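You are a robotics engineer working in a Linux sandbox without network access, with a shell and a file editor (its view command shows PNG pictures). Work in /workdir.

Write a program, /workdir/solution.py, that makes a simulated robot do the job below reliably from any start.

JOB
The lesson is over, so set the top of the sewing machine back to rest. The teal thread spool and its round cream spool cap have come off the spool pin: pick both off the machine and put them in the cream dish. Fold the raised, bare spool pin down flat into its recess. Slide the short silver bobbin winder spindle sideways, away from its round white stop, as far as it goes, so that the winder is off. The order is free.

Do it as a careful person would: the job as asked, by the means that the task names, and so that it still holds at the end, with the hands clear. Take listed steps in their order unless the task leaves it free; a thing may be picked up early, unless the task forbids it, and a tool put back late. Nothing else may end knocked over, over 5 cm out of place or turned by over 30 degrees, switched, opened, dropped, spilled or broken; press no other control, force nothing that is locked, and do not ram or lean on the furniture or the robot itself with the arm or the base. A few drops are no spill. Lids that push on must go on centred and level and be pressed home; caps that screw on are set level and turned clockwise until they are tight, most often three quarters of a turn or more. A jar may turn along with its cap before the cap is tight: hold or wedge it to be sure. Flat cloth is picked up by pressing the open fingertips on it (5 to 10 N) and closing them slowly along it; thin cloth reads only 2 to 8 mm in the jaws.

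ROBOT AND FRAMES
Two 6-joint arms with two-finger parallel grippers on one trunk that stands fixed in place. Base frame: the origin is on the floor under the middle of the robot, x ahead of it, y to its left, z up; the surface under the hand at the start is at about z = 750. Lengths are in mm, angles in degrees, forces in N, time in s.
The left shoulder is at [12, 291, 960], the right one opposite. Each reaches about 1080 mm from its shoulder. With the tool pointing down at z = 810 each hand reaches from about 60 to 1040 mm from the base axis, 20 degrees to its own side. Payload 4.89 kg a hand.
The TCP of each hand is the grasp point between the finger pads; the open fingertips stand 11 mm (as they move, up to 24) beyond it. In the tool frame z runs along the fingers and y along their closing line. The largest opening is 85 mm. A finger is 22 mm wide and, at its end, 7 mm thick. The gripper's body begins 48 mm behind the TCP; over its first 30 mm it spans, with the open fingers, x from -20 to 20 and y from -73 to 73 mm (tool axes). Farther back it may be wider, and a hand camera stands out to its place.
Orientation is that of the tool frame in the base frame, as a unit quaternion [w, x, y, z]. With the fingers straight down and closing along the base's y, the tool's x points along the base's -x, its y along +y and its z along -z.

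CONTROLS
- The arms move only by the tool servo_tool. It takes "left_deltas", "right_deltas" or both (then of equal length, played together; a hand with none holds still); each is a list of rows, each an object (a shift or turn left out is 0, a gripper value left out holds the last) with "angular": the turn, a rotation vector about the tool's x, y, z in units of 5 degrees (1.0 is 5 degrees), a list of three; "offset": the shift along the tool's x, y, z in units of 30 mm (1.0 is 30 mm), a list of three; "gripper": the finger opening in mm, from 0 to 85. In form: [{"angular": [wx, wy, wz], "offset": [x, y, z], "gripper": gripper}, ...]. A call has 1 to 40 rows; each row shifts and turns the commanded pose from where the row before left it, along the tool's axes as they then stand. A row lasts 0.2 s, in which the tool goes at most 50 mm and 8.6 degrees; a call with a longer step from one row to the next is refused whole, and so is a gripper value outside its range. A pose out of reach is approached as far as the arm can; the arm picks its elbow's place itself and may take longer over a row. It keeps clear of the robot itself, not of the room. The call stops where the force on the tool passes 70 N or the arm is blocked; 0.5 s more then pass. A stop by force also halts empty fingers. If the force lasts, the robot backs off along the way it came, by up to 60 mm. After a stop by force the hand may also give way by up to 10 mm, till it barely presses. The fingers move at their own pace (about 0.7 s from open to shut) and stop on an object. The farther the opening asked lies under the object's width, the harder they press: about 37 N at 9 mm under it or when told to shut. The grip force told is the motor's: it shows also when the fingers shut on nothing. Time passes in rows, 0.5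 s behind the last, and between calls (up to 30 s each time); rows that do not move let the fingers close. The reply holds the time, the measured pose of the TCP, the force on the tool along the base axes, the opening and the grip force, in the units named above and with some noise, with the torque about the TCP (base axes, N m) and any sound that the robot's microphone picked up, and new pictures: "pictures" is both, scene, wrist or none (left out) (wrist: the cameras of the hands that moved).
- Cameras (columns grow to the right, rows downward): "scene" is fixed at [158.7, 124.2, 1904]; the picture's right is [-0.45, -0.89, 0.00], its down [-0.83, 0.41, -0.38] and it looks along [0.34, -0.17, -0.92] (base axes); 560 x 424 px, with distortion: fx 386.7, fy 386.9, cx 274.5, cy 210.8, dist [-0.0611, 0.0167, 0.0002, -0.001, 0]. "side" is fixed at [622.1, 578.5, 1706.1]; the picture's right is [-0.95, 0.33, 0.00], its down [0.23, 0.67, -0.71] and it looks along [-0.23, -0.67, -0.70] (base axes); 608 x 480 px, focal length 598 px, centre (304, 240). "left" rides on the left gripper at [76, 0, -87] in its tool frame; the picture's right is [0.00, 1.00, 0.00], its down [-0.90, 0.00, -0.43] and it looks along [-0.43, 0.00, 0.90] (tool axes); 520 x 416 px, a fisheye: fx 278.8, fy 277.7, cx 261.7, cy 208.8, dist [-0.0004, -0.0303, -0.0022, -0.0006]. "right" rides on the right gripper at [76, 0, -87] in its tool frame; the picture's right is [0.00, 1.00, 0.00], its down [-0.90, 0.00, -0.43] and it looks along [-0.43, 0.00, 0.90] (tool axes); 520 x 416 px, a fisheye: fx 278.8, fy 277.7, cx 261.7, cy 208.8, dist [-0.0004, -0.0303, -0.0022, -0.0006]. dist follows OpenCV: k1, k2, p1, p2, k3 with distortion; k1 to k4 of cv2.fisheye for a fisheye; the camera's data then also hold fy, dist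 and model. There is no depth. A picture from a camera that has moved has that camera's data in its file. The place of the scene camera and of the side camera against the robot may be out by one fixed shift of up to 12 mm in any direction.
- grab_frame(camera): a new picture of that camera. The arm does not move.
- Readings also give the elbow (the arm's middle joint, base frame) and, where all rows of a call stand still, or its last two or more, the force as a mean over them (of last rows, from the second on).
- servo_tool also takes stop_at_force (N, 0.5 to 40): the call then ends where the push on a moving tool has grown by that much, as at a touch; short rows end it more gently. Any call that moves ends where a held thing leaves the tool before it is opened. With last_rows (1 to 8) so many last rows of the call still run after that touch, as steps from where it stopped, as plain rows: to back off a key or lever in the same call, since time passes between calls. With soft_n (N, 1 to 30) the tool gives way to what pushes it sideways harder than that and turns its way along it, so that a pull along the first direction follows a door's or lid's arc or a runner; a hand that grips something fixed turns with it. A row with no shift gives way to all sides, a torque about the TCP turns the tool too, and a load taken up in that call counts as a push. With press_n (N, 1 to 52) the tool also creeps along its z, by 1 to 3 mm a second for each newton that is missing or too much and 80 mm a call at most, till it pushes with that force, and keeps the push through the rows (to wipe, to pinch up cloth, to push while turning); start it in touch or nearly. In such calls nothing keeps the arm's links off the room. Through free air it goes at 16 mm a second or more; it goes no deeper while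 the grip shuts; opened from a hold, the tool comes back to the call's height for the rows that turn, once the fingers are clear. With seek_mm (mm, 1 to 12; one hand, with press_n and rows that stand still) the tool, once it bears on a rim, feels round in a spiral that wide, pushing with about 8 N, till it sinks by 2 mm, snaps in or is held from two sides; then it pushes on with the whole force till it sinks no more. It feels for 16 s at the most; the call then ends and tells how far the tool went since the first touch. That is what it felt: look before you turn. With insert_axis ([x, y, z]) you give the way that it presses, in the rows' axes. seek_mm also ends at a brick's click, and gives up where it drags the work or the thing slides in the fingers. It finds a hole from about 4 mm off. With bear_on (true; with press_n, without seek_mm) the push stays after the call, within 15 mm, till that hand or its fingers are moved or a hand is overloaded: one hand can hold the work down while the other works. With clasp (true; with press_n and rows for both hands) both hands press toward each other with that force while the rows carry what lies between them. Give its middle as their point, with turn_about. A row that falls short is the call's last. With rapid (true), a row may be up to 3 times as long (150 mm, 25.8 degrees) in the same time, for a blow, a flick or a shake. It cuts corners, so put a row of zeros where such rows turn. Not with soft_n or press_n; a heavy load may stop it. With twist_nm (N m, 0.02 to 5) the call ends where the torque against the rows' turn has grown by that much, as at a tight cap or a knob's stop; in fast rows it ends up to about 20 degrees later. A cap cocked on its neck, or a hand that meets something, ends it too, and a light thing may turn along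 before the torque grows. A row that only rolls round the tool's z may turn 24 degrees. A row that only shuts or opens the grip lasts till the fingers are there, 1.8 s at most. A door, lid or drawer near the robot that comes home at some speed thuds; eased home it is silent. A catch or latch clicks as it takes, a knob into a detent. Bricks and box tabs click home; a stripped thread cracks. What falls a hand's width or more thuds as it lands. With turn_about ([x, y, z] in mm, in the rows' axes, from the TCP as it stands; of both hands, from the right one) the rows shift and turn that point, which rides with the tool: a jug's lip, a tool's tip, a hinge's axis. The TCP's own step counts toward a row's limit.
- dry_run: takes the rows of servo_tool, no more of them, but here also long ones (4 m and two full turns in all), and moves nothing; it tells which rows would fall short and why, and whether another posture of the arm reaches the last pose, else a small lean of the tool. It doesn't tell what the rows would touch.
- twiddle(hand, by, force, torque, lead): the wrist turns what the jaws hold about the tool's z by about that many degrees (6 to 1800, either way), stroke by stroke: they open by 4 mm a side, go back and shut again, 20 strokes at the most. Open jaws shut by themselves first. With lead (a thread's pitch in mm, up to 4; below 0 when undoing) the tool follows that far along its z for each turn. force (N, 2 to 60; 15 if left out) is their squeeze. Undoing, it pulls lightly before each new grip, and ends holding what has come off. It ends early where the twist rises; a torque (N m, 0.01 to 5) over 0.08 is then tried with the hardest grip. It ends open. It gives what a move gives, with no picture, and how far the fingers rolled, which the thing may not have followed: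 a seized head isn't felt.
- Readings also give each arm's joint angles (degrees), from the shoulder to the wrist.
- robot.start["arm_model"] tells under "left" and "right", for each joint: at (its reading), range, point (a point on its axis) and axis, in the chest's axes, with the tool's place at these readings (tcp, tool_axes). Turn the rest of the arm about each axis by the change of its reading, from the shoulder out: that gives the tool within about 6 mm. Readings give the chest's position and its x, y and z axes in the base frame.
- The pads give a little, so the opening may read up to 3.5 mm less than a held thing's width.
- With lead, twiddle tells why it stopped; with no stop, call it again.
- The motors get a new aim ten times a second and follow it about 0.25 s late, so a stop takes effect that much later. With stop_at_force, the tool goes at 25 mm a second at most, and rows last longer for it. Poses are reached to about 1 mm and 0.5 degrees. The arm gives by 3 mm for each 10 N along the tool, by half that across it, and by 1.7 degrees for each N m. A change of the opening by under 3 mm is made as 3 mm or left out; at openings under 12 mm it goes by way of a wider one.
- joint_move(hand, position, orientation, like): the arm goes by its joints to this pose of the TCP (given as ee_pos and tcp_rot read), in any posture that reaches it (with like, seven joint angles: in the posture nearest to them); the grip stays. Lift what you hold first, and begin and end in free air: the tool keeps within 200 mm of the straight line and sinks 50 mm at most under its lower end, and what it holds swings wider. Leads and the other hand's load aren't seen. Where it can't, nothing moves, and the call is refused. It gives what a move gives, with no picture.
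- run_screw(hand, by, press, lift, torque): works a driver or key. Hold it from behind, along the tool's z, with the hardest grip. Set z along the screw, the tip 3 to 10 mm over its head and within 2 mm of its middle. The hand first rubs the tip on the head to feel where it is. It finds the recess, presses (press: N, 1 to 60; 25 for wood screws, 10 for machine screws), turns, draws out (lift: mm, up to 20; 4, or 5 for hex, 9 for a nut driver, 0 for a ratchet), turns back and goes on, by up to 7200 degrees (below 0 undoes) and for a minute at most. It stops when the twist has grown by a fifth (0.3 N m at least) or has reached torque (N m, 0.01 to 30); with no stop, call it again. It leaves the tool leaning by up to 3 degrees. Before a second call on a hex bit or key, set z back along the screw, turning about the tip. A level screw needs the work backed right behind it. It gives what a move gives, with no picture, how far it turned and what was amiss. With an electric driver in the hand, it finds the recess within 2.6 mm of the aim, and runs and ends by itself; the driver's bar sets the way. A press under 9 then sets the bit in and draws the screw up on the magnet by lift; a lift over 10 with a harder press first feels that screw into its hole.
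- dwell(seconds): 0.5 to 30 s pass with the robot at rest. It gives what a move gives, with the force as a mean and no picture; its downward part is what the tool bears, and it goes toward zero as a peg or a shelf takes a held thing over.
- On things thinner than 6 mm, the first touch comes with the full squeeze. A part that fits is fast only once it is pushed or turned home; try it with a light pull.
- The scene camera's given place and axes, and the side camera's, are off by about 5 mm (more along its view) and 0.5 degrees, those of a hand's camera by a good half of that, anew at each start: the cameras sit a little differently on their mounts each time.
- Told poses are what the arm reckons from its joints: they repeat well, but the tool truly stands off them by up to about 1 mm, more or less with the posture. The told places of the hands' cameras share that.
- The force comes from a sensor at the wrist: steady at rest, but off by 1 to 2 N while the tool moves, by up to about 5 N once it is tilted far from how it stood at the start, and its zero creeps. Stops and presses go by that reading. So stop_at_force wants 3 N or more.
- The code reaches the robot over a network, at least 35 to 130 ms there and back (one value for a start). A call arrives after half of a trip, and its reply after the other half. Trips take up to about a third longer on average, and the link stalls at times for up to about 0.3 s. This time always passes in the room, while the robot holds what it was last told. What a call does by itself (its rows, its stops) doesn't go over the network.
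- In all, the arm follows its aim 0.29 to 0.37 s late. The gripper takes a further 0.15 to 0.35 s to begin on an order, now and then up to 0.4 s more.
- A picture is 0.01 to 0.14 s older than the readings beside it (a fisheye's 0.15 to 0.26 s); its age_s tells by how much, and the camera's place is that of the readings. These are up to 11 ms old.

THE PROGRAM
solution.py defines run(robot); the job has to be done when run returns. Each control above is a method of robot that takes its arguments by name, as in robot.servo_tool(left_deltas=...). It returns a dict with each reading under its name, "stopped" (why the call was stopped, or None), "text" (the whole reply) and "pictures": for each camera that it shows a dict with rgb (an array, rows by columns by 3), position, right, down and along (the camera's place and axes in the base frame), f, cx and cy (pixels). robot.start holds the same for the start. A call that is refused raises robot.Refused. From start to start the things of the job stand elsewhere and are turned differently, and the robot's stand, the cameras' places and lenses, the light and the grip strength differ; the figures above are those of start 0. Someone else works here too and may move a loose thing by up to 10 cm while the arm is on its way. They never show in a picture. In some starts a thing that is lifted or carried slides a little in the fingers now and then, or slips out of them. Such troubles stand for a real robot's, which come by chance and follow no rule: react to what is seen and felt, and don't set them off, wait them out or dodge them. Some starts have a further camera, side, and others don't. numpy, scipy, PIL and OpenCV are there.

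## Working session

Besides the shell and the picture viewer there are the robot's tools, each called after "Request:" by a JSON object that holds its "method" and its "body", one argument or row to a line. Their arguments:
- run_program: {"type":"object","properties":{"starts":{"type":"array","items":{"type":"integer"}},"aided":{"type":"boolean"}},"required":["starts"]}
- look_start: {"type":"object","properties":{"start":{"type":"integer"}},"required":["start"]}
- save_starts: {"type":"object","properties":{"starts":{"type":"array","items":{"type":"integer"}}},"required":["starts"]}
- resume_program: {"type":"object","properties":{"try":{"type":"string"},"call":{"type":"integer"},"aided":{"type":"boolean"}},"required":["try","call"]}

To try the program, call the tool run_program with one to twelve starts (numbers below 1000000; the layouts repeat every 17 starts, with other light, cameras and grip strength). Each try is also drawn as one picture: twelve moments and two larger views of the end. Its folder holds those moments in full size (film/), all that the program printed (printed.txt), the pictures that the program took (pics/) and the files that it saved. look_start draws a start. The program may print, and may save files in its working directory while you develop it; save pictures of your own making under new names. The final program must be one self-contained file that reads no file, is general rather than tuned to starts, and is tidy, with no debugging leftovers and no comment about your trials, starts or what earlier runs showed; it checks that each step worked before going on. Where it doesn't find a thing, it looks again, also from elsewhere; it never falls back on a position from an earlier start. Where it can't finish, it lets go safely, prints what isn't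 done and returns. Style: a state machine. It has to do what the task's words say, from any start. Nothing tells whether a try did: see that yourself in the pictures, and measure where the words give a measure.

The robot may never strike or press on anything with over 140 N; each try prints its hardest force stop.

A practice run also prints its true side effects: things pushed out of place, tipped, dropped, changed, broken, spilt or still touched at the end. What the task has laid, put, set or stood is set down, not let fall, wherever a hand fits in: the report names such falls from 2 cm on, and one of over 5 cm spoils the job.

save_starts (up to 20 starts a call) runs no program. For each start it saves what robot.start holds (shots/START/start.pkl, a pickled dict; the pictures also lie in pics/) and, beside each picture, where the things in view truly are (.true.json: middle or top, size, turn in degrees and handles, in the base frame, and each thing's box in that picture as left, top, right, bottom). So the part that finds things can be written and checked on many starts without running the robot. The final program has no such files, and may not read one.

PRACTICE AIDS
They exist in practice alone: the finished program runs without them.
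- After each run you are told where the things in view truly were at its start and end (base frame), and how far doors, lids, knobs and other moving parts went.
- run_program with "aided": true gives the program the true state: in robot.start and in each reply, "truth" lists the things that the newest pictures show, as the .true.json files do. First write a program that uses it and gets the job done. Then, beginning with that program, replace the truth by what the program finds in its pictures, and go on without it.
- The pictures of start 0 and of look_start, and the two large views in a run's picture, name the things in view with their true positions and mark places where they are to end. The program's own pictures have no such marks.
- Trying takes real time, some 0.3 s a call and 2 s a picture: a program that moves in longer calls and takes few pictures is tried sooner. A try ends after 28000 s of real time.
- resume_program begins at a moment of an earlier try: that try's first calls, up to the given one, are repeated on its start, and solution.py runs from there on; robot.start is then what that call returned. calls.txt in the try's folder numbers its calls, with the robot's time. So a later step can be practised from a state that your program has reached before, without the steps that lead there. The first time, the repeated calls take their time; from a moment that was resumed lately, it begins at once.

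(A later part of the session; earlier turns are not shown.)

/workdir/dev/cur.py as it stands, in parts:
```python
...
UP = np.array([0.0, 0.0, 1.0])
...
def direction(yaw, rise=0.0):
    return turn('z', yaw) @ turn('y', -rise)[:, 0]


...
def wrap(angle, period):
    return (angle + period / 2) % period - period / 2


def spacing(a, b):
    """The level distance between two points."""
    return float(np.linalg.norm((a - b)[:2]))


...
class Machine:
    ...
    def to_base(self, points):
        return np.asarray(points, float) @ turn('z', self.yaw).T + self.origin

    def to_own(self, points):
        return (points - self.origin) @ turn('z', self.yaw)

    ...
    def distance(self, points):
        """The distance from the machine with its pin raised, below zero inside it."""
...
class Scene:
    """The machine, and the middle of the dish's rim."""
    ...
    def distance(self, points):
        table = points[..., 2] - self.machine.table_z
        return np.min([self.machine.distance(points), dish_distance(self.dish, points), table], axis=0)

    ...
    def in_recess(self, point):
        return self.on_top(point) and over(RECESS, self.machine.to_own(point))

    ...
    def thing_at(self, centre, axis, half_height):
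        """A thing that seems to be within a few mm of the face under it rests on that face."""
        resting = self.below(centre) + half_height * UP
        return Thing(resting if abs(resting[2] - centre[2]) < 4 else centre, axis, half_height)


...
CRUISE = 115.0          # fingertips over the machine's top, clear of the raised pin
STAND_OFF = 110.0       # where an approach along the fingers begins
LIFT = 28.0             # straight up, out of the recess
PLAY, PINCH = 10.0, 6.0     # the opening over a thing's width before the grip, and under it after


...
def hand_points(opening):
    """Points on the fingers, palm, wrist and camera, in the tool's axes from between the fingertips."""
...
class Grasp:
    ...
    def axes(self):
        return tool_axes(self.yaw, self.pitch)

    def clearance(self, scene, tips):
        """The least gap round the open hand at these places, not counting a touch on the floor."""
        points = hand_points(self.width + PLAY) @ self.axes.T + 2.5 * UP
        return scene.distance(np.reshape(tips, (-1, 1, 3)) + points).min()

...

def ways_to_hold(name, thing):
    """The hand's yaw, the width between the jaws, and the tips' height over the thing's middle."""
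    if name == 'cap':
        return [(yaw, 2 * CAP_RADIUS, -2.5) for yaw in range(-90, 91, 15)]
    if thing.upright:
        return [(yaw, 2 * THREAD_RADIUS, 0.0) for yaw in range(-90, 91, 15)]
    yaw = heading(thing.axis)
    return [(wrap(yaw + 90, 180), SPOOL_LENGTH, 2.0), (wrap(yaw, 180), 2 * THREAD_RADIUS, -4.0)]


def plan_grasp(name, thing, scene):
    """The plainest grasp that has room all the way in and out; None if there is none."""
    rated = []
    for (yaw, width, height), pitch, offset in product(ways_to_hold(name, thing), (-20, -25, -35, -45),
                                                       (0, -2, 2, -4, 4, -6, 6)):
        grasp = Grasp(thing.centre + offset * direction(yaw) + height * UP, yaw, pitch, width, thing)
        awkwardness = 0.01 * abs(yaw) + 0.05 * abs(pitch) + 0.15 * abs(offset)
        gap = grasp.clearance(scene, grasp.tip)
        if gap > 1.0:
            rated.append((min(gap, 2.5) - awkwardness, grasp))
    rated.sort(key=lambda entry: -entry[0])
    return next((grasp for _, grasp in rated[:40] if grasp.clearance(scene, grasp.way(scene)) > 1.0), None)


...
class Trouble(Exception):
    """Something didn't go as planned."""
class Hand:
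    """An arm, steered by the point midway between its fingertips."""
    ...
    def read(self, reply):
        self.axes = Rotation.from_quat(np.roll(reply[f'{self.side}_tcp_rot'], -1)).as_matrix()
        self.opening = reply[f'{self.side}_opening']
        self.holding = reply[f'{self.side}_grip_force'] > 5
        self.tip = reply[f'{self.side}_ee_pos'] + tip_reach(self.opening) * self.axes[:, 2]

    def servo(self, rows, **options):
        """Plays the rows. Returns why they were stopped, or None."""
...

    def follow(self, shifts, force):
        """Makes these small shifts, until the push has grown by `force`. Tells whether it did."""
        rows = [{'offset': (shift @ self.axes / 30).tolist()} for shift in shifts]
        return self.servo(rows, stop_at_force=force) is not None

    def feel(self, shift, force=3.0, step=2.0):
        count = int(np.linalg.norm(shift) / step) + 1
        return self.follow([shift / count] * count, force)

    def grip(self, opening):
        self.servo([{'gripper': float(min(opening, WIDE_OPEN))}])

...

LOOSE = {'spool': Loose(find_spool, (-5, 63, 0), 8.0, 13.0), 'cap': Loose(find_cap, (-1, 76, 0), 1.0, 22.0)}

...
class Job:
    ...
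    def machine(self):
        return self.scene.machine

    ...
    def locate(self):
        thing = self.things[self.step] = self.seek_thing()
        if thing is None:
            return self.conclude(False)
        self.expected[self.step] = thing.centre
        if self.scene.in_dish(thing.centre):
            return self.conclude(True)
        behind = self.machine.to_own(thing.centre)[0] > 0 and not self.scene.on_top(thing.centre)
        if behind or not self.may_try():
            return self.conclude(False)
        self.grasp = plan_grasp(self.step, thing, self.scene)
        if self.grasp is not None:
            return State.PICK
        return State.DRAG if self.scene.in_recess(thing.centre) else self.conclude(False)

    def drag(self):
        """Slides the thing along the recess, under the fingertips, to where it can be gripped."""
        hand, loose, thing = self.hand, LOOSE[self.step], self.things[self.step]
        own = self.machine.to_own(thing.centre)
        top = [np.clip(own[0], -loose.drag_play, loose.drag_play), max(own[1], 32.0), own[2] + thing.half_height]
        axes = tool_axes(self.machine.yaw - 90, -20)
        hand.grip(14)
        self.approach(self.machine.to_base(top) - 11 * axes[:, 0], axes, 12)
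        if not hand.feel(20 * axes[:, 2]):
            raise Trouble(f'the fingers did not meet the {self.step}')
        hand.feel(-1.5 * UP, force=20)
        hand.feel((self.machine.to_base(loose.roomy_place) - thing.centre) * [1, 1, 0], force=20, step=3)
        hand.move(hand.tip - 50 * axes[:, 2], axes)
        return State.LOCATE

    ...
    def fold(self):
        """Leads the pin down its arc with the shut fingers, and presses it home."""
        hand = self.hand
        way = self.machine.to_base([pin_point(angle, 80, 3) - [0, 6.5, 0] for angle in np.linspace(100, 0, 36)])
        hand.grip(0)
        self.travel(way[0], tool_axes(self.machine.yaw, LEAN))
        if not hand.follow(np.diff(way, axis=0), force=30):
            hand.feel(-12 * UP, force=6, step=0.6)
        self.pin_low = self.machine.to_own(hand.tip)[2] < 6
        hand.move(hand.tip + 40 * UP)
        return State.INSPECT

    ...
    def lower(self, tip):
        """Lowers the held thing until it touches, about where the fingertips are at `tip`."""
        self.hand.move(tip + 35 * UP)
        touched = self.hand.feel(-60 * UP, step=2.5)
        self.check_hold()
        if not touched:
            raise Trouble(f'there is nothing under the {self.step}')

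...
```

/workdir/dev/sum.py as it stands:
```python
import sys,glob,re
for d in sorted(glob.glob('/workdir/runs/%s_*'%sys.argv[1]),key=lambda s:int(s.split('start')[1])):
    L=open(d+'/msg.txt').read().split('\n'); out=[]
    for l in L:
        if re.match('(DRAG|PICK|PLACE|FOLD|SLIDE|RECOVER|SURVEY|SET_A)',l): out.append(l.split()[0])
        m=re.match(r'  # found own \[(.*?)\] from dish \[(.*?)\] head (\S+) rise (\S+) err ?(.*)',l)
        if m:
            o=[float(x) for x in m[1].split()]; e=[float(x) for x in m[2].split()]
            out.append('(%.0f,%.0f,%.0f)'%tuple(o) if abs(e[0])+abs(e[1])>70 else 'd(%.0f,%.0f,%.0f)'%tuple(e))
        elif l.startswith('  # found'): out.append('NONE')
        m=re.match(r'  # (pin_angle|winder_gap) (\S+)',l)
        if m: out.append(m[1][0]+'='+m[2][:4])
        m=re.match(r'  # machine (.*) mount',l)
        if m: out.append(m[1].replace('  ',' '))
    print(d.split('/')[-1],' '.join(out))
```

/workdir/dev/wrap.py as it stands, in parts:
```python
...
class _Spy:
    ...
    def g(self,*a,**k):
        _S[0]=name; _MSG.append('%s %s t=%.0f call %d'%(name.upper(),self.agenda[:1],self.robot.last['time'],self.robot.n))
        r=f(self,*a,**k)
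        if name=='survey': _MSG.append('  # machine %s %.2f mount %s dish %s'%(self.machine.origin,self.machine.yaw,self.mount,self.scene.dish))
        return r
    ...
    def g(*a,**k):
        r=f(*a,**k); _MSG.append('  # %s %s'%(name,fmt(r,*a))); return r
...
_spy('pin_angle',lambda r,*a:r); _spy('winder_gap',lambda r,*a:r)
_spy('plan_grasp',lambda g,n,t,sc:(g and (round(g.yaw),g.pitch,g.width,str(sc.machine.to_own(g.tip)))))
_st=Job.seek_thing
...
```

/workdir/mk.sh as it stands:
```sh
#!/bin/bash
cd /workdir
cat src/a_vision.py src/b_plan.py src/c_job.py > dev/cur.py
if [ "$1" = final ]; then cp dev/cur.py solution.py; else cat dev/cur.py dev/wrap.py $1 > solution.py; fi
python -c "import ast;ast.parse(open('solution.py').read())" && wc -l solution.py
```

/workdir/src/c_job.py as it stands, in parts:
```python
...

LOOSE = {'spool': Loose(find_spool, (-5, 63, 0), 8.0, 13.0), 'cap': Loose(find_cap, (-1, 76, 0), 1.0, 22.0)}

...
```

```bash
cd /workdir && python dev/sum.py 017
```

```text
017_start18 SURVEY [ 729.  -11.1 1043.9] 0.22 (-2,31,-14) DRAG (-4,54,-14) PICK PLACE d(-14,-0,-14) (3,101,-20) DRAG (0,79,-20) PICK PLACE d(21,-0,-20) p=None FOLD p=-1.0 w=8.0 SLIDE w=1.5 d(-14,-0,-14) d(21,-0,-20) p=-0.3 w=2.0
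017_start19 SURVEY [ 629.  -61.6 1044.7] 0.30 (-2,32,-14) DRAG (-5,55,-14) PICK PLACE d(-14,-2,-14) (1,103,-20) DRAG (-1,79,-20) PICK PLACE d(22,-1,-20) p=None FOLD p=-0.8 w=8.0 SLIDE w=1.25 d(-14,-2,-14) d(22,-1,-20) p=-0.5 w=1.25
017_start20 SURVEY [ 677.5 -13.3 1043.2] 0.28 (-4,32,-14) DRAG (-6,49,-14) DRAG (-8,57,-14) PICK PLACE d(-14,-2,-14) (3,104,-20) DRAG (-1,78,-20) PICK PLACE d(22,-1,-21) p=None FOLD p=-0.6 w=8.0 SLIDE w=2.25 d(-14,-2,-14) d(22,-1,-21) p=0.36 w=2.0
017_start25 SURVEY [ 728.  37.1 1043.8] 0.32 (-2,32,-14) DRAG (-6,56,-14) PICK PLACE d(-13,-2,-14) (1,103,-20) DRAG (-0,79,-20) PICK PLACE d(21,-1,-20) p=None FOLD p=-1.3 w=8.0 SLIDE w=1.75 d(-13,-2,-14) d(21,-1,-20) p=-0.0 w=2.0
017_start27 SURVEY [ 728.6 -11.6 1044.4] 0.27 (-1,32,-14) DRAG (-6,53,-14) PICK RECOVER SURVEY [ 728.4 -11.9 1044.5] 0.33 (-6,53,-14) PICK PLACE d(-12,-2,-14) (2,103,-20) DRAG (1,78,-20) PICK PLACE d(21,-1,-20) p=None FOLD p=-0.7 w=8.0 SLIDE w=2.5 d(-13,-2,-14) d(21,-1,-20) p=-0.5 w=2.0
017_start29 SURVEY [ 678.7 -60.9 1043.7] 0.15 (-2,32,-14) DRAG (-4,44,-14) DRAG (-5,57,-14) PICK PLACE d(-1,0,-14) (3,104,-20) DRAG (-1,77,-20) PICK PLACE d(22,1,-20) p=None FOLD p=-1.3 w=8.0 SLIDE w=2.0 d(-14,1,-14) d(22,1,-20) p=0.10 w=2.25
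```

```bash
cd /workdir && show(){ awk -v a="$2" -v n="$3" '$0~"^"a{c++} c==n{if($0~/^[A-Z]/&&seen++)exit; print}' runs/$1/msg.txt | sed 's/^      //; s/; the commanded.*//' | cut -c1-150; }; grep -A1 'found' runs/017_start27/msg.txt | head -12 | cut -c1-150; show 017_start27 DRAG 1; show 017_start27 PICK 1; show 017_start27 PICK 2; show 017_start29 DRAG 1;  show 017_start20 DRAG 1; show 017_start29 PLACE 1; show 017_start29 PLACE 2; show 017_start29 FOLD 1; show 017_start29 SLIDE 1; show 017_start18 SLIDE 1
```

```text
  # found own [ -0.7  31.6 -13.5] from dish [203.8  40.4 246.4] head 90 rise -0.01 err 
  # plan_grasp None
--
  # found own [ -6.3  52.6 -13.5] from dish [198.1  61.4 246.4] head 91 rise 0.00 err 
  # plan_grasp (1, -25, 48.0, '[ -6.3  52.6 -11.5]')
--
  # found own [ -6.2  52.6 -13.5] from dish [198.5  61.4 246.3] head 91 rise -0.00 err 
  # plan_grasp (1, -25, 48.0, '[ -6.2  52.6 -11.5]')
--
  # found own [-216.7   -9.2 -274.5] from dish [-11.6  -2.4 -13.8] head 90 rise -0.00 err 
CHOOSE ['cap'] t=124 call 93
--
DRAG ['spool'] t=36 call 27
c28 n1 - own [ 30.9  76.2 100.9] F [ 0.7 -1.  -0.2] open 13.9 gf 0 
c29 n12 - own [ -0.2  59.2 107.2] F [-1.1  0.1 -1. ] open 14.5 gf 0 
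c30 n4 - own [-1.5 26.1 14.8] F [-1.2 -0.2 -0.3] open 13.9 gf 0 
c31 n11 3.0 own [-1.7 20.5 -0.5] F [-0.6 -0.4  0. ] open 14.5 gf 0 stopped in row 11 : FORCE
c32 n1 20 own [-2.  20.6 -0.9] F [-1.3 -0.6  2.5] open 14.5 gf 0 
c33 n11 20 own [-5.7 52.2 -1.7] F [-1.  -1.8  1.9] open 14.5 gf 1 
c34 n2 - own [-5.4 69.8 45.2] F [-1.1 -0.4 -0.7] open 14.5 gf 0 
PICK ['spool'] t=59 call 42
c43 n1 - own [ 23.   96.5 106.7] F [ 1.1 -0.9  0.4] open 58.4 gf 0 
c44 n3 - own [-52.7  52.7  87.4] F [ 1.4 -1.4 -0.1] open 58.4 gf 0 
c45 n4 - own [-16.6  51.4  12.3] F [ 1.8 -1.5  0.9] open 58.4 gf 0 
c46 n1 - own [-17.1  52.6  11. ] F [ 1.4 -1.3 -0.1] open 58.4 gf 0 
c47 n13 3.0 own [-14.5  52.6   5.3] F [ 1.6 -1.1  0.1] open 58.4 gf 0 stopped in row 6 : FORCE
PICK ['spool'] t=90 call 68
c69 n1 - own [ 21.7  96.2 106.7] F [ 0.7 -0.9  0.6] open 58.4 gf 0 
c70 n3 - own [-52.8  52.2  88.2] F [ 1.8 -1.2  0.6] open 58.4 gf 0 
c71 n4 - own [-16.3  52.3  10.4] F [ 1.5 -1.2  0.1] open 58.4 gf 0 
c72 n13 3.0 own [ -5.9  53.  -11.2] F [ 1.4 -1.7  0. ] open 58.4 gf 0 
c73 n1 - own [ -5.3  53.1 -13.9] F [ 1.6 -1.   0.3] open 47.9 gf 35 
c74 n3 - own [-5.  52.7 14.4] F [ 1.5 -1.2 -0.3] open 47.9 gf 34 
c75 n6 - own [-50.7  52.5 113.8] F [ 1.4 -1.2 -0.1] open 47.9 gf 34 
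DRAG ['spool'] t=37 call 27
c28 n1 - own [ 29.9  76.6 100.9] F [ 1.1 -0.1 -1.1] open 14.0 gf 0 
c29 n12 - own [ -3.2  59.2 107.5] F [-0.6 -0.6  0.4] open 14.0 gf 0 
c30 n4 - own [-1.7 26.  13.8] F [-1.3 -1.   1. ] open 14.0 gf 0 
c31 n11 3.0 own [-1.3 21.5 -0.3] F [-0.3  0.1  1.1] open 14.0 gf 0 stopped in row 10 : FORCE
c32 n1 20 own [-1.4 21.5 -0.6] F [-1.1  0.   2.6] open 14.0 gf 0 
c33 n11 20 own [-4.5 53.3 -0.9] F [-0.4 -0.6  0.8] open 14.0 gf 0 
c34 n2 - own [-5.  69.8 45.3] F [ 0.1 -1.   0. ] open 14.0 gf 0 
DRAG ['spool'] t=38 call 27
c28 n1 - own [ 27.9  76.4 101.5] F [-0.8 -1.1  0. ] open 13.6 gf 0 
c29 n12 - own [ -3.7  59.5 106.5] F [ 0.3 -0.7 -0.7] open 13.6 gf 0 
c30 n4 - own [-3.5 26.4 14.7] F [-0.2 -0.1 -0.8] open 13.6 gf 0 
c31 n10 3.0 own [-3.2 21.1  0.5] F [-0.3 -0.5  0.5] open 13.6 gf 0 stopped in row 10 : FORCE
c32 n1 20 own [-3.2 21.3  0.2] F [-0.1 -0.3  1.6] open 13.6 gf 0 
c33 n11 20 own [-4.  52.8 -0.3] F [-0.5 -0.5 -0.3] open 13.6 gf 0 
c34 n2 - own [-4.9 69.4 46.2] F [-0.8 -0.3 -0.9] open 13.6 gf 0 
PLACE ['spool'] t=100 call 67
c68 n3 - own [-200.6    5.6 -215.5] F [ 0.1 -0.3  0.6] open 48.1 gf 27 
c69 n1 - own [-200.6    5.4 -214.8] F [ 0.1 -0.1  0.1] open 48.1 gf 27 
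pic 11
c71 n1 - own [-212.2    5.9 -214.7] F [ 0.3 -0.7  0.1] open 48.1 gf 27 
c72 n1 - own [-212.2    6.1 -237.9] F [0.6 0.2 0.3] open 48.1 gf 26 
c73 n25 3.0 own [-212.6    6.5 -275.4] F [ 1.  -0.5  0.7] open 48.1 gf 27 stopped in row 18 : FORCE
c74 n1 - own [-212.6    6.5 -274. ] F [ 0.7 -0.5  0.5] open 55.6 gf 0 
c75 n5 - own [-212.8    6.8 -193.6] F [-0.1 -0.2  0.3] open 55.6 gf 0 
PLACE ['cap'] t=169 call 116
c117 n3 - own [-200.     6.2 -215.4] F [ 1.  -0.8 -0.4] open 42.9 gf 20 
c118 n1 - own [-200.     6.2 -215.2] F [ 1.3 -0.9 -0.7] open 42.9 gf 20 
pic 19
c120 n1 - own [-168.6    5.7 -215.8] F [ 1.7 -0.8 -0.5] open 42.9 gf 20 
c121 n1 - own [-166.5    5.6 -248.2] F [ 1.3 -0.3 -0.2] open 42.9 gf 20 
c122 n25 3.0 own [-166.7    5.7 -280.7] F [ 0.5 -1.1  1.2] open 42.9 gf 20 stopped in row 16 : FORCE
c123 n6 6 own [-176.6    5.9 -281.5] F [ 2.1 -0.5 -0.2] open 42.9 gf 19 
c124 n13 3.0 own [-176.8    5.9 -282.2] F [ 1.6 -0.7 -0.1] open 42.9 gf 20 stopped in row 3 : FORCE
c125 n1 - own [-177.1    5.9 -281.3] F [ 1.9 -0.1 -0.8] open 49.7 gf 0 
c126 n5 - own [-177.3    6.2 -201.3] F [ 0.5 -0.5 -0.5] open 49.7 gf 0 
FOLD ['pin'] t=196 call 138
c139 n1 - own [ 31.4   9.9 101.5] F [ 1.9 -0.5 -0.6] open 0.0 gf 20 
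c140 n1 - own [ 31.3   9.9 114.6] F [ 0.9 -0.4 -0.5] open 0.0 gf 19 
c141 n2 - own [  0.2 -23.1 114.6] F [ 1.6 -0.7 -0.2] open 0.0 gf 19 
c142 n1 - own [  0.1 -23.6  75.4] F [ 1.4 -0.5 -0.7] open 0.0 gf 19 
c143 n35 30 own [-0.4 74.   3.5] F [0.3 0.4 3.9] open 0.0 gf 20 
c144 n21 6 own [-0.5 73.9 -0.6] F [ 0.9 -0.4  0.5] open 0.0 gf 24 stopped in row 13 : FORCE
c145 n2 - own [-0.4 73.2 38.8] F [ 0.9 -0.4 -0.2] open 0.0 gf 20 
SLIDE ['winder'] t=220 call 153
c154 n1 - own [ 31.6   9.8 102.2] F [ 0.7 -0.8 -0.5] open 20.0 gf 0 
c155 n1 - own [ 31.4   9.6 114.3] F [ 1.1 -0.2 -0.8] open 20.0 gf 0 
c156 n12 - own [-34.4 -56.9 114.7] F [-0.2 -0.4  0.8] open 20.0 gf 0 
c157 n3 - own [-33.7 -56.8  22.9] F [-0.6 -0.3 -0.1] open 20.0 gf 0 
c158 n8 5 own [-34.7 -57.    6.7] F [-0.6 -0.8  0.2] open 20.0 gf 0 
c159 n1 - own [-34.8 -57.2   6.5] F [-3.7 -0.3 -0.1] open 6.0 gf 33 
c160 n28 9 own [-35.  -50.3   6.6] F [-1.5 -1.3  0.7] open 6.0 gf 32 stopped in row 28 : FORCE
c161 n1 - own [-33.6 -50.1   6.6] F [-0.4 -0.1  1.4] open 20.0 gf 0 
c162 n2 - own [-34.5 -50.1  46.1] F [-1.  -0.7 -0.2] open 20.0 gf 0 
SLIDE ['winder'] t=191 call 137
c138 n1 - own [ 31.6   9.6 101.7] F [-0.1 -0.1  0.4] open 20.3 gf 0 
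c139 n1 - own [ 31.7   9.9 113.9] F [ 0.1  0.4 -0.4] open 20.3 gf 0 
c140 n12 - own [-34.5 -56.6 116.7] F [ 0.1  0.1 -0.5] open 20.3 gf 0 
c141 n1 - own [-34.6 -57.2 114.6] F [0.1 0.1 0.3] open 20.3 gf 0 
c142 n3 - own [-34.3 -57.8  23.1] F [-0.4 -0.3 -0.5] open 20.3 gf 0 
c143 n8 5 own [-33.4 -56.8   6. ] F [-0.2 -0.5  0. ] open 20.3 gf 0 
c144 n1 - own [-34.9 -57.5   5.8] F [-3.4 -0.2  0.1] open 6.0 gf 40 
c145 n28 9 own [-35.  -50.2   5.7] F [-0.3 -1.5 -0.2] open 6.0 gf 40 stopped in row 27 : FORCE
c146 n1 - own [-33.8 -50.4   6.1] F [-0.1 -0.5 -0.3] open 20.0 gf 0 
c147 n2 - own [-33.9 -50.   46.4] F [-0.1 -0.5 -0.6] open 20.0 gf 0 
```

```bash
cd /workdir && python - <<'E'
p='src/b_plan.py'; s=open(p).read()
def rep(a,b):
    global s
    assert s.count(a)==1,(s.count(a),a)
    s=s.replace(a,b)
a=s.index("    def clearance(self, scene, tips):"); b=s.index("def ways_to_hold")
s=s[:a]+'''    def gap(self, scene, tips, opening):
        """The least gap round the hand at these places, not counting the face under the thing."""
        points = np.reshape(tips, (-1, 1, 3)) + hand_points(opening) @ self.axes.T
        points[..., 2] = np.maximum(points[..., 2], self.thing.centre[2] - self.thing.half_height + AMPLE_GAP)
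        return scene.distance(points).min()

    def gap_on_way(self, scene):
        """The least gap on the way in, with open fingers, and on the way out."""
        start = self.tip - STAND_OFF * self.axes[:, 2]
        above = np.r_[start[:2], scene.machine.origin[2] + CRUISE]
        way_in = np.linspace([above, start], [start, self.tip], 12)
        way_out = np.linspace([self.tip, self.tip + LIFT * UP], [self.tip + LIFT * UP, start + LIFT * UP], 8)
        return min(self.gap(scene, way_in, self.width + PLAY), self.gap(scene, way_out, self.width))

    def merit(self, gap):
        """Room counts most, then a hand that is little turned and leant, and grips the middle."""
        offset = spacing(self.tip, self.thing.centre)
        return min(gap, AMPLE_GAP) - 0.01 * abs(self.yaw) - 0.04 * abs(self.pitch) - 0.2 * offset


'''+s[b:]
a=s.index("def plan_grasp")
s=s[:a]+'''def plan_grasp(name, thing, scene, least_gap):
    """The best grasp that has room all the way in and out; None if there is none."""
    grasps = [Grasp(thing.centre + offset * direction(yaw) + height * UP, yaw, pitch, width, thing)
              for yaw, width, height in ways_to_hold(name, thing)
              for pitch, offset in product((-20, -25, -30, -45), (0, -2, 2, -4, 4, -6, 6))]

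    def best(candidates, measure):
        gaps = [(measure(grasp), grasp) for grasp in candidates]
        return [grasp for gap, grasp in sorted(gaps, key=lambda pair: -pair[1].merit(pair[0])) if gap > least_gap]

    likely = best(grasps, lambda grasp: grasp.gap(scene, grasp.tip, grasp.width + PLAY))
    return next(iter(best(likely[:24], lambda grasp: grasp.gap_on_way(scene))), None)
'''
rep("LIFT = 28.0             # straight up, out of the recess\n","LIFT = 28.0             # straight up, out of the recess\nAMPLE_GAP = 3.5\n")
open(p,'w').write(s)
p='src/c_job.py'; s=open(p).read()
rep("self.grasp = plan_grasp(self.step, thing, self.scene)\n","""draggable = self.scene.in_recess(thing.centre)
        self.grasp = plan_grasp(self.step, thing, self.scene, 2.0 if draggable and self.tries[self.step] < 4 else 0.8)
""")
rep("State.DRAG if self.scene.in_recess(thing.centre) else","State.DRAG if draggable else")
rep('''    def follow(self, shifts, force):
        """Makes these small shifts, until the push has grown by `force`. Tells whether it did."""
        rows = [{'offset': (shift @ self.axes / 30).tolist()} for shift in shifts]
        return self.servo(rows, stop_at_force=force) is not None

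    def feel(self, shift, force=3.0, step=2.0):
        count = int(np.linalg.norm(shift) / step) + 1
        return self.follow([shift / count] * count, force)
''','''    def follow(self, shifts, **options):
        """Makes these small shifts without turning. Tells whether it was stopped."""
        return self.servo([{'offset': (shift @ self.axes / 30).tolist()} for shift in shifts], **options) is not None

    def feel(self, shift, force=3.0, step=2.0):
        """Goes slowly until the push has grown by `force`. Tells whether it did."""
        count = int(np.linalg.norm(shift) / step) + 1
        return self.follow([shift / count] * count, stop_at_force=force)
''')
rep("""        hand.feel(-1.5 * UP, force=20)
        hand.feel((self.machine.to_base(loose.roomy_place) - thing.centre) * [1, 1, 0], force=20, step=3)
""","""        shift = (self.machine.to_base(loose.roomy_place) - thing.centre) * [1, 1, 0]
        hand.follow([0 * shift] * 3 + [shift / 12] * 12, press_n=5)
""")
rep("hand.follow(np.diff(way, axis=0), force=30)","hand.follow(np.diff(way, axis=0), stop_at_force=30)")
rep("self.hand.feel(-60 * UP, step=2.5)","self.hand.feel(-58 * UP, step=1.5)")
rep("(-5, 63, 0)","(-4, 60, 0)")
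open(p,'w').write(s)
p='dev/wrap.py'; s=open(p).read()
rep("lambda g,n,t,sc:(g and (round(g.yaw),g.pitch,g.width,str(sc.machine.to_own(g.tip))))","lambda g,n,t,sc,l:(g and (round(g.yaw),g.pitch,g.width,str(sc.machine.to_own(g.tip)),round(float(g.gap_on_way(sc)),1)))")
open(p,'w').write(s)
E
./mk.sh; cat > dev/t14.py <<'E'
import sys,time; sys.path[:0]=['/workdir/dev']
from cur import *
sc=Scene(Machine(np.array([678,0,1044.5]),0.0),np.array([450,100,784.]))
def show(g):
    if g is None: return '      --       '
    return '%4.0f/%3d/%2.0f/%3.1f'%(g.yaw,g.pitch,(g.tip-g.thing.centre)@direction(g.yaw),g.gap_on_way(sc))
t=time.time()
for v in (49,51,53,55,57,62):
    print('spool',v,' | '.join(show(plan_grasp('spool',sc.thing_at(sc.machine.to_base([u,v,-13.5]),np.array([0,1.,0]),13),sc,0.8)) for u in (-11,-7,-4,0,5)))
for v in (50,60,70,76,80,82,84):
    print('cap',v,' | '.join(show(plan_grasp('cap',sc.thing_at(sc.machine.to_base([u,v,-20]),UP,6.5),sc,0.8)) for u in (-3,0,3)))
print((time.time()-t)/51)
E
python dev/t14.py
```

```text
1123 solution.py
spool 49    0/-20/ 4/1.4 |    0/-20/ 0/1.4 |    0/-20/ 0/1.4 |    0/-30/ 0/1.4 |    0/-45/ 0/1.4
spool 51    0/-20/ 6/2.9 |    0/-20/ 2/2.9 |    0/-20/ 0/3.2 |    0/-30/ 0/3.4 |    0/-30/-4/3.2
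spool 53    0/-20/ 6/2.9 |    0/-20/ 2/2.9 |    0/-20/ 0/3.2 |    0/-30/ 0/3.7 |    0/-30/-2/3.8
spool 55    0/-20/ 6/2.9 |    0/-20/ 2/2.9 |    0/-20/ 0/3.2 |    0/-25/ 0/3.9 |    0/-30/-2/4.4
spool 57    0/-20/ 6/2.9 |    0/-20/ 2/2.9 |    0/-20/ 0/3.7 |    0/-25/ 0/4.2 |    0/-30/-2/5.1
spool 62    0/-20/ 6/2.9 |    0/-20/ 4/4.0 |    0/-20/ 0/3.8 |    0/-25/ 0/5.0 |    0/-30/ 0/4.2
cap 50    0/-25/ 4/2.6 |    0/-25/ 0/1.7 |    0/-25/-2/2.6
cap 60    0/-25/ 4/2.6 |    0/-25/ 2/2.8 |    0/-25/-2/2.6
cap 70    0/-20/ 4/3.5 |    0/-20/ 0/3.5 |    0/-25/ 0/3.5
cap 76    0/-20/ 4/3.5 |    0/-20/ 0/3.5 |    0/-20/ 0/3.5
cap 80    0/-20/ 4/3.5 |    0/-20/ 0/3.5 |    0/-20/ 0/3.5
cap 82    0/-20/ 2/2.2 |    0/-20/ 0/2.2 |    0/-20/ 0/2.2
cap 84       --        |       --        |       --       
0.9675303861206653
```

```bash
cd /workdir && sed -i 's/(-1, 76, 0)/(0, 73, 0)/' src/c_job.py && ./mk.sh && cat > dev/show.sh <<'E'
#!/bin/bash
awk -v a="$2" -v n="$3" '$0~"^"a{c++} c==n{if($0~/^[A-Z]/&&seen++)exit; print}' /workdir/runs/*_start$1/msg.txt | sed 's/^      //; s/; the commanded.*//' | cut -c1-170
E
chmod +x dev/show.sh
```

```text
1123 solution.py
```

Request:
{"method": "run_program", "body": {
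  "starts": [37,44,46],
  "aided": true
}}

```text
start 37: the program ran to its end; ended at 253 s after 167 calls; force stops 0; side effects: none; picture: runs/018_start37/film.png
truly, at the start (base frame, mm): spool cap middle [678.0, 79.0, 1025.0], turned 90.0 degrees; button dish middle [477.0, 179.0, 767.0], turned 77.0 degrees; thread spool middle [676.0, 21.0, 1030.0], turned 180.0 degrees; spool pin middle [678.0, -5.0, 1080.0], turned to 80.0 degrees (shut 0.0, open 80.0); winder spindle middle [644.0, -69.0, 1054.0], turned to 0.0 degrees (shut 0.0, open 360.0); stitch width dial middle [609.0, -42.0, 1020.0], turned to -0.0 degrees (shut 0.0, open 88.0); stitch length dial middle [581.0, -40.0, 984.0], turned to 100.0 degrees (shut 0.0, open 200.0); thread tension dial middle [608.0, 155.0, 1020.0], turned to 41.1 degrees (shut 0.0, open 110.0); needle position dial middle [608.0, 68.0, 1020.0], turned to 24.0 degrees (shut 0.0, open 48.0); handwheel middle [654.0, -153.0, 987.0], turned to -0.0 degrees (shut 0.0, open 360.0); carrying handle middle [691.0, 58.0, 1040.0], turned to -0.0 degrees (shut 0.0, open 90.0); stitch selector dial middle [581.0, -71.0, 904.0], turned to 60.0 degrees (shut 0.0, open 180.0); reverse lever middle [582.0, -23.0, 910.0], slid to -0.0 (shut 0.0, open 20.0)
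truly, at the end (base frame, mm): spool cap middle [496.0, 179.0, 764.0], turned 101.0 degrees; button dish middle [477.0, 179.0, 767.0], turned 77.0 degrees; thread spool middle [461.0, 179.0, 770.0], turned 180.0 degrees; spool pin middle [678.0, 27.0, 1042.0], turned to -0.0 degrees (shut 0.0, open 80.0); bobbin winder middle [644.0, -62.0, 1045.0], slid to 0.0 (shut 0.0, open 7.0); needle position dial middle [608.0, 68.0, 1020.0], turned to 24.0 degrees (shut 0.0, open 48.0); winder spindle middle [644.0, -62.0, 1054.0], turned to 0.1 degrees (shut 0.0, open 360.0); stitch width dial middle [609.0, -42.0, 1020.0], turned to -0.0 degrees (shut 0.0, open 88.0); thread tension dial middle [608.0, 155.0, 1020.0], turned to 41.1 degrees (shut 0.0, open 110.0); carrying handle middle [691.0, 58.0, 1040.0], turned to -0.0 degrees (shut 0.0, open 90.0); stitch length dial middle [581.0, -40.0, 984.0], turned to 100.0 degrees (shut 0.0, open 200.0); thread take-up lever middle [591.0, 201.0, 1022.0], slid to 0.2 (shut 0.0, open 34.0); reverse lever middle [582.0, -23.0, 910.0], slid to -0.0 (shut 0.0, open 20.0); handwheel middle [654.0, -153.0, 987.0], turned to -0.0 degrees (shut 0.0, open 360.0); stitch selector dial middle [581.0, -71.0, 904.0], turned to 60.0 degrees (shut 0.0, open 180.0); sewing machine middle [650.0, 50.0, 902.0], turned -90.0 degrees
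truly, parts that move: spool pin turns from 0 (shut) to 80 (open) degrees: 80 at the start, -0 to 80 on the way, -0 at the end; winder spindle turns from 0 (shut) to 360 (open) degrees: 0 at the start, 0 to 0.1 on the way, 0.1 at the end; stitch width dial turns from 0 (shut) to 88 (open) degrees: -0 at the start, -0 to -0 on the way, -0 at the end; stitch length dial turns from 0 (shut) to 200 (open) degrees: 100 at the start, 100 to 100 on the way, 100 at the end; thread tension dial turns from 0 (shut) to 110 (open) degrees: 41.1 at the start, 41.1 to 41.1 on the way, 41.1 at the end; needle position dial turns from 0 (shut) to 48 (open) degrees: 24 at the start, 24 to 24 on the way, 24 at the end; handwheel turns from 0 (shut) to 360 (open) degrees: -0 at the start, -0 to -0 on the way, -0 at the end; carrying handle turns from 0 (shut) to 90 (open) degrees: -0 at the start, -0 to -0 on the way, -0 at the end
All done.

start 44: the program ran to its end; ended at 282 s after 183 calls; force stops 0; side effects: none; picture: runs/018_start44/film.png
truly, at the start (base frame, mm): spool cap middle [728.0, 79.0, 1025.0], turned 90.0 degrees; button dish middle [524.0, -20.0, 767.0], turned -11.0 degrees; thread spool middle [726.0, 21.0, 1030.0], turned 180.0 degrees; spool pin middle [728.0, -5.0, 1080.0], turned to 80.0 degrees (shut 0.0, open 80.0); bobbin winder middle [694.0, -69.0, 1045.0], slid to 7.0 (shut 0.0, open 7.0); winder spindle middle [694.0, -69.0, 1054.0], turned to 0.0 degrees (shut 0.0, open 360.0); stitch width dial middle [659.0, -42.0, 1020.0], turned to -0.0 degrees (shut 0.0, open 88.0); stitch length dial middle [631.0, -40.0, 984.0], turned to 100.0 degrees (shut 0.0, open 200.0); thread tension dial middle [658.0, 155.0, 1020.0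], turned to 41.1 degrees (shut 0.0, open 110.0)
truly, at the end (base frame, mm): spool cap middle [546.0, -20.0, 764.0], turned 89.0 degrees; button dish middle [524.0, -20.0, 767.0], turned -11.0 degrees; thread spool middle [512.0, -20.0, 770.0], turned 0.0 degrees; spool pin middle [728.0, 27.0, 1042.0], turned to -0.0 degrees (shut 0.0, open 80.0); bobbin winder middle [694.0, -62.0, 1045.0], slid to 0.0 (shut 0.0, open 7.0); needle position dial middle [658.0, 68.0, 1020.0], turned to 24.0 degrees (shut 0.0, open 48.0); winder spindle middle [694.0, -62.0, 1054.0], turned to -0.0 degrees (shut 0.0, open 360.0); stitch width dial middle [659.0, -42.0, 1020.0], turned to -0.0 degrees (shut 0.0, open 88.0); thread tension dial middle [658.0, 155.0, 1020.0], turned to 41.1 degrees (shut 0.0, open 110.0); carrying handle middle [741.0, 58.0, 1040.0], turned to -0.0 degrees (shut 0.0, open 90.0); stitch length dial middle [631.0, -40.0, 984.0], turned to 100.0 degrees (shut 0.0, open 200.0); thread take-up lever middle [641.0, 201.0, 1022.0], slid to 0.2 (shut 0.0, open 34.0); reverse lever middle [632.0, -23.0, 910.0], slid to -0.0 (shut 0.0, open 20.0); handwheel middle [704.0, -153.0, 987.0], turned to 0.0 degrees (shut 0.0, open 360.0); stitch selector dial middle [631.0, -71.0, 904.0], turned to 60.0 degrees (shut 0.0, open 180.0); sewing machine middle [700.0, 50.0, 902.0], turned -90.0 degrees
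truly, parts that move: spool pin turns from 0 (shut) to 80 (open) degrees: 80 at the start, -0 to 80 on the way, -0 at the end; bobbin winder slides from 0 (shut) to 7 (open) mm: 7 at the start, -0 to 7 on the way, 0 at the end; winder spindle turns from 0 (shut) to 360 (open) degrees: 0 at the start, 0 to 0.1 on the way, -0 at the end; stitch width dial turns from 0 (shut) to 88 (open) degrees: -0 at the start, -0 to -0 on the way, -0 at the end; stitch length dial turns from 0 (shut) to 200 (open) degrees: 100 at the start, 100 to 100 on the way, 100 at the end; thread tension dial turns from 0 (shut) to 110 (open) degrees: 41.1 at the start, 41.1 to 41.1 on the way, 41.1 at the end; needle position dial turns from 0 (shut) to 48 (open) degrees: 24 at the start, 24 to 24 on the way, 24 at the end; carrying handle turns from 0 (shut) to 90 (open) degrees: -0 at the start, -0 to -0 on the way, -0 at the end
All done.

start 46: the program ran to its end; ended at 253 s after 169 calls; force stops 0; side effects: none; picture: runs/018_start46/film.png
truly, at the start (base frame, mm): spool cap middle [678.0, 29.0, 1025.0], turned 90.0 degrees; button dish middle [479.0, -56.0, 767.0], turned 101.0 degrees; thread spool middle [676.0, -29.0, 1031.0], turned 180.0 degrees; spool pin middle [678.0, -55.0, 1080.0], turned to 80.0 degrees (shut 0.0, open 80.0); bobbin winder middle [644.0, -119.0, 1045.0], slid to 7.0 (shut 0.0, open 7.0); thread tension dial middle [608.0, 105.0, 1020.0], turned to 41.1 degrees (shut 0.0, open 110.0); needle position dial middle [608.0, 18.0, 1020.0], turned to 24.0 degrees (shut 0.0, open 48.0); winder spindle middle [644.0, -119.0, 1054.0], turned to 0.0 degrees (shut 0.0, open 360.0); stitch width dial middle [609.0, -93.0, 1020.0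], turned to -0.0 degrees (shut 0.0, open 88.0); stitch length dial middle [581.0, -90.0, 984.0], turned to 100.0 degrees (shut 0.0, open 200.0); carrying handle middle [691.0, 7.0, 1040.0], turned to -0.0 degrees (shut 0.0, open 90.0)
truly, at the end (base frame, mm): spool cap middle [499.0, -56.0, 764.0], turned 88.0 degrees; button dish middle [479.0, -56.0, 767.0], turned 101.0 degrees; thread spool middle [463.0, -57.0, 770.0], turned -180.0 degrees; spool pin middle [678.0, -23.0, 1042.0], turned to -0.0 degrees (shut 0.0, open 80.0); bobbin winder middle [644.0, -112.0, 1045.0], slid to 0.0 (shut 0.0, open 7.0); needle position dial middle [608.0, 18.0, 1020.0], turned to 24.0 degrees (shut 0.0, open 48.0); winder spindle middle [644.0, -112.0, 1054.0], turned to 0.6 degrees (shut 0.0, open 360.0); stitch width dial middle [609.0, -93.0, 1020.0], turned to -0.0 degrees (shut 0.0, open 88.0); thread tension dial middle [608.0, 105.0, 1020.0], turned to 41.1 degrees (shut 0.0, open 110.0); carrying handle middle [691.0, 7.0, 1040.0], turned to -0.0 degrees (shut 0.0, open 90.0); stitch length dial middle [581.0, -90.0, 984.0], turned to 100.0 degrees (shut 0.0, open 200.0); thread take-up lever middle [591.0, 151.0, 1022.0], slid to 0.2 (shut 0.0, open 34.0); reverse lever middle [582.0, -73.0, 910.0], slid to -0.0 (shut 0.0, open 20.0); handwheel middle [655.0, -203.0, 987.0], turned to 0.0 degrees (shut 0.0, open 360.0); stitch selector dial middle [581.0, -121.0, 904.0], turned to 60.0 degrees (shut 0.0, open 180.0); sewing machine middle [650.0, 0.0, 902.0], turned -90.0 degrees
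truly, parts that move: spool pin turns from 0 (shut) to 80 (open) degrees: 80 at the start, -0 to 80 on the way, -0 at the end; bobbin winder slides from 0 (shut) to 7 (open) mm: 7 at the start, -0 to 7 on the way, 0 at the end; thread tension dial turns from 0 (shut) to 110 (open) degrees: 41.1 at the start, 41.1 to 41.1 on the way, 41.1 at the end; needle position dial turns from 0 (shut) to 48 (open) degrees: 24 at the start, 24 to 24 on the way, 24 at the end; winder spindle turns from 0 (shut) to 360 (open) degrees: 0 at the start, 0 to 0.7 on the way, 0.6 at the end; stitch width dial turns from 0 (shut) to 88 (open) degrees: -0 at the start, -0 to -0 on the way, -0 at the end; stitch length dial turns from 0 (shut) to 200 (open) degrees: 100 at the start, 100 to 100 on the way, 100 at the end; carrying handle turns from 0 (shut) to 90 (open) degrees: -0 at the start, -0 to -0 on the way, -0 at the end
All done.
```

```bash
cd /workdir && python dev/sum.py 018; for s in 37 44 46; do dev/show.sh $s DRAG 1 | tail -3; dev/show.sh $s DRAG 2 | tail -3; grep -h 'plan_grasp (' runs/018_start$s/msg.txt; grep -h 'found' runs/018_start$s/msg.txt | sed 's/.*err//' | tr '\n' ' '; echo; done
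```

```text
018_start37 SURVEY [ 678.2 -11.1 1044.3] 0.17 (-2,32,-14) DRAG (-4,55,-14) PICK PLACE d(-15,-1,-14) (3,104,-20) DRAG (0,74,-20) PICK PLACE d(20,-0,-20) p=None FOLD p=-0.6 w=8.0 SLIDE w=2.25 d(-15,-1,-14) d(20,-0,-20) p=-0.8 w=2.5
018_start44 SURVEY [ 727.8 -11.7 1043.5] 0.17 (-2,32,-14) DRAG (-3,53,-14) PICK PLACE d(-7,-1,-14) (3,101,-20) DRAG (2,85,-20) DRAG (-0,73,-20) PICK PLACE d(22,-1,-20) p=None FOLD p=-0.2 w=8.0 SLIDE w=2.25 d(-12,-1,-14) d(22,-1,-20) p=0.00 w=2.25
018_start46 SURVEY [ 678.2 -62. 1044.6] 0.10 (-0,32,-14) DRAG (-4,56,-14) PICK PLACE d(-15,-2,-14) (0,102,-20) DRAG (1,77,-20) PICK PLACE d(21,-1,-20) p=None FOLD p=-1.1 w=8.0 SLIDE w=1.5 d(-15,-2,-14) d(21,-0,-20) p=-0.3 w=1.5
c32 n15 - own [-3.5 44.9 -2.3] F [ 0.  -3.1  7.4] open 15.2 gf 2 
c33 n2 - own [-3.1 63.2 40.4] F [0.2 0.4 0.1] open 14.1 gf 0 
c34 n1 - own [-3.9 62.  44.7] F [-0.4  0.3  0. ] open 14.1 gf 0 
c80 n10 3.0 own [ 0.5 93.6 -9.9] F [0.4 0.7 1.2] open 13.7 gf 0 stopped in row 8 : FORCE
c81 n15 - own [-2.  63.  -9.9] F [0.5 0.8 0.3] open 13.7 gf 0 
c82 n2 - own [-1.7 80.5 36.5] F [-0.1  0.1  0.3] open 13.7 gf 0 
  # plan_grasp (0, -20, 48.0, '[ -3.9  55.  -11.5]', 3.3)
  # plan_grasp (0, -20, 43.0, '[  0.5  73.8 -22.5]', 3.5)
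 [-0.1 -0.4  0.8]  [ 0.1 -0.1 -0.2]  [ 0.1 -0.  -0.2]  [-0.3  0.6 -0.7]  [ 0.5 -0.2 -0.7]  [ 0.6  0.4 -0.7]  [ 0.1 -0.2 -0.2]  [ 0.8  0.3 -0.7] 
c32 n15 - own [-4.2 44.8 -2.2] F [ 2.  -3.9  7.7] open 15.3 gf 2 
c33 n2 - own [-4.7 63.9 41.2] F [ 1.4 -0.2  0.3] open 14.0 gf 0 
c34 n1 - own [-4.2 61.2 44.2] F [ 1.8 -0.4  0.6] open 14.0 gf 0 
c79 n15 - own [-1.  62.2 -8.9] F [2.1 0.  3.5] open 14.0 gf 0 
c80 n2 - own [-1.3 79.9 36.4] F [ 1.8 -0.3  0.8] open 14.0 gf 0 
c81 n1 - own [-1.2 78.7 38.8] F [1.5 0.  0.6] open 14.0 gf 0 
  # plan_grasp (-1, -20, 48.0, '[ -3.3  52.6 -11.5]', 3.1)
  # plan_grasp (0, -20, 43.0, '[ -0.3  72.7 -22.5]', 3.4)
 [ 0.3 -1.1  0. ]  [ 0.4 -1.2 -1. ]  [-0.4 -1.1 -1. ]  [-0.4 -1.  -1.5]  [-0.4 -0.5 -1.5]  [ 0.3 -1.  -1.5]  [-0.5 -0.7 -1.5]  [-1.2 -0.8 -1. ]  [-0.1 -0.7 -1.5] 
c32 n15 - own [-3.1 45.2 -2.3] F [ 1.2 -3.9  7.9] open 15.2 gf 2 
c33 n2 - own [-3.1 63.5 39.9] F [-0.2 -0.1  0.1] open 14.1 gf 0 
c34 n1 - own [-2.8 62.5 45.2] F [-0.2  0.1  0.6] open 14.1 gf 0 
c80 n11 3.0 own [  0.8  90.8 -10.2] F [0.5 0.9 1.4] open 14.1 gf 0 stopped in row 10 : FORCE
c81 n15 - own [  0.5  62.6 -10. ] F [0.3 1.3 1.5] open 14.1 gf 0 
c82 n2 - own [ 0.6 79.6 36.6] F [0.7 0.7 0. ] open 14.1 gf 0 
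  # plan_grasp (-2, -20, 48.0, '[ -3.5  56.  -11.5]', 2.5)
  # plan_grasp (0, -20, 43.0, '[  0.7  76.9 -22.5]', 3.5)
 [ 0.9 -1.1  0.1]  [-0.4 -1.   0.1]  [ 0.4 -0.6  0.1]  [ 0.5 -0.6 -0.4]  [ 0.8 -0.1 -0.4]  [ 0.3 -0.4 -0.4]  [ 0.5 -0.6  0.1]  [ 0.1 -0.3 -0.4] 
```

```bash
cd /workdir && cat > dev/inj.py <<'E'

# dish y -> (thing, move after grip, fraction)
_SC={108:('spool',1,1.0),-48:('spool',2,0.35),-52:('spool',2,1.0),179:('spool',3,0.8),216:('cap',1,1.0),140:('cap',2,0.4),43:('cap',2,1.0),94:('cap',3,0.75),
     -86:('spool',4,0.05),83:('cap',4,0.05),-20:('cap',3,0.35),191:('spool',3,0.25),-56:('spool',2,0.6),-2:('cap',2,0.2),-7:('cap',3,0.9),112:('spool',3,0.6),-24:('cap',3,0.6)}
def _inject(job):
    y=[t for t in job.robot.start['truth'] if t['name']=='button dish'][0]['centre'][1]
    what,nth,frac=_SC[min(_SC,key=lambda k:abs(k-y))]; print('inject',what,nth,frac)
    move=Hand.move; st={'n':0}
    def mv(self,tip,axes=None,step=40.0):
        if self is job.hand and job.grasp is not None and self.holding and job.step==what and abs(self.opening-job.grasp.width)<4:
            st['n']+=1
            if st['n']==nth:
                move(self,self.tip+frac*(tip-self.tip),None,step); w=job.grasp.width
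                _MSG.append('  ! drop at %s'%job.machine.to_own(self.tip)); self.grip(w+12); self.grip(w-PINCH)
                raise Trouble('injected slip')
        return move(self,tip,axes,step)
    Hand.move=mv
E
./mk.sh dev/inj.py; sed -i "s/        elif l.startswith('  # found'): out.append('NONE')/        elif l.startswith('  # found'): out.append('NONE')\n        if l.startswith('  !'): out.append(l.strip())/" dev/sum.py
```

```text
1140 solution.py
```

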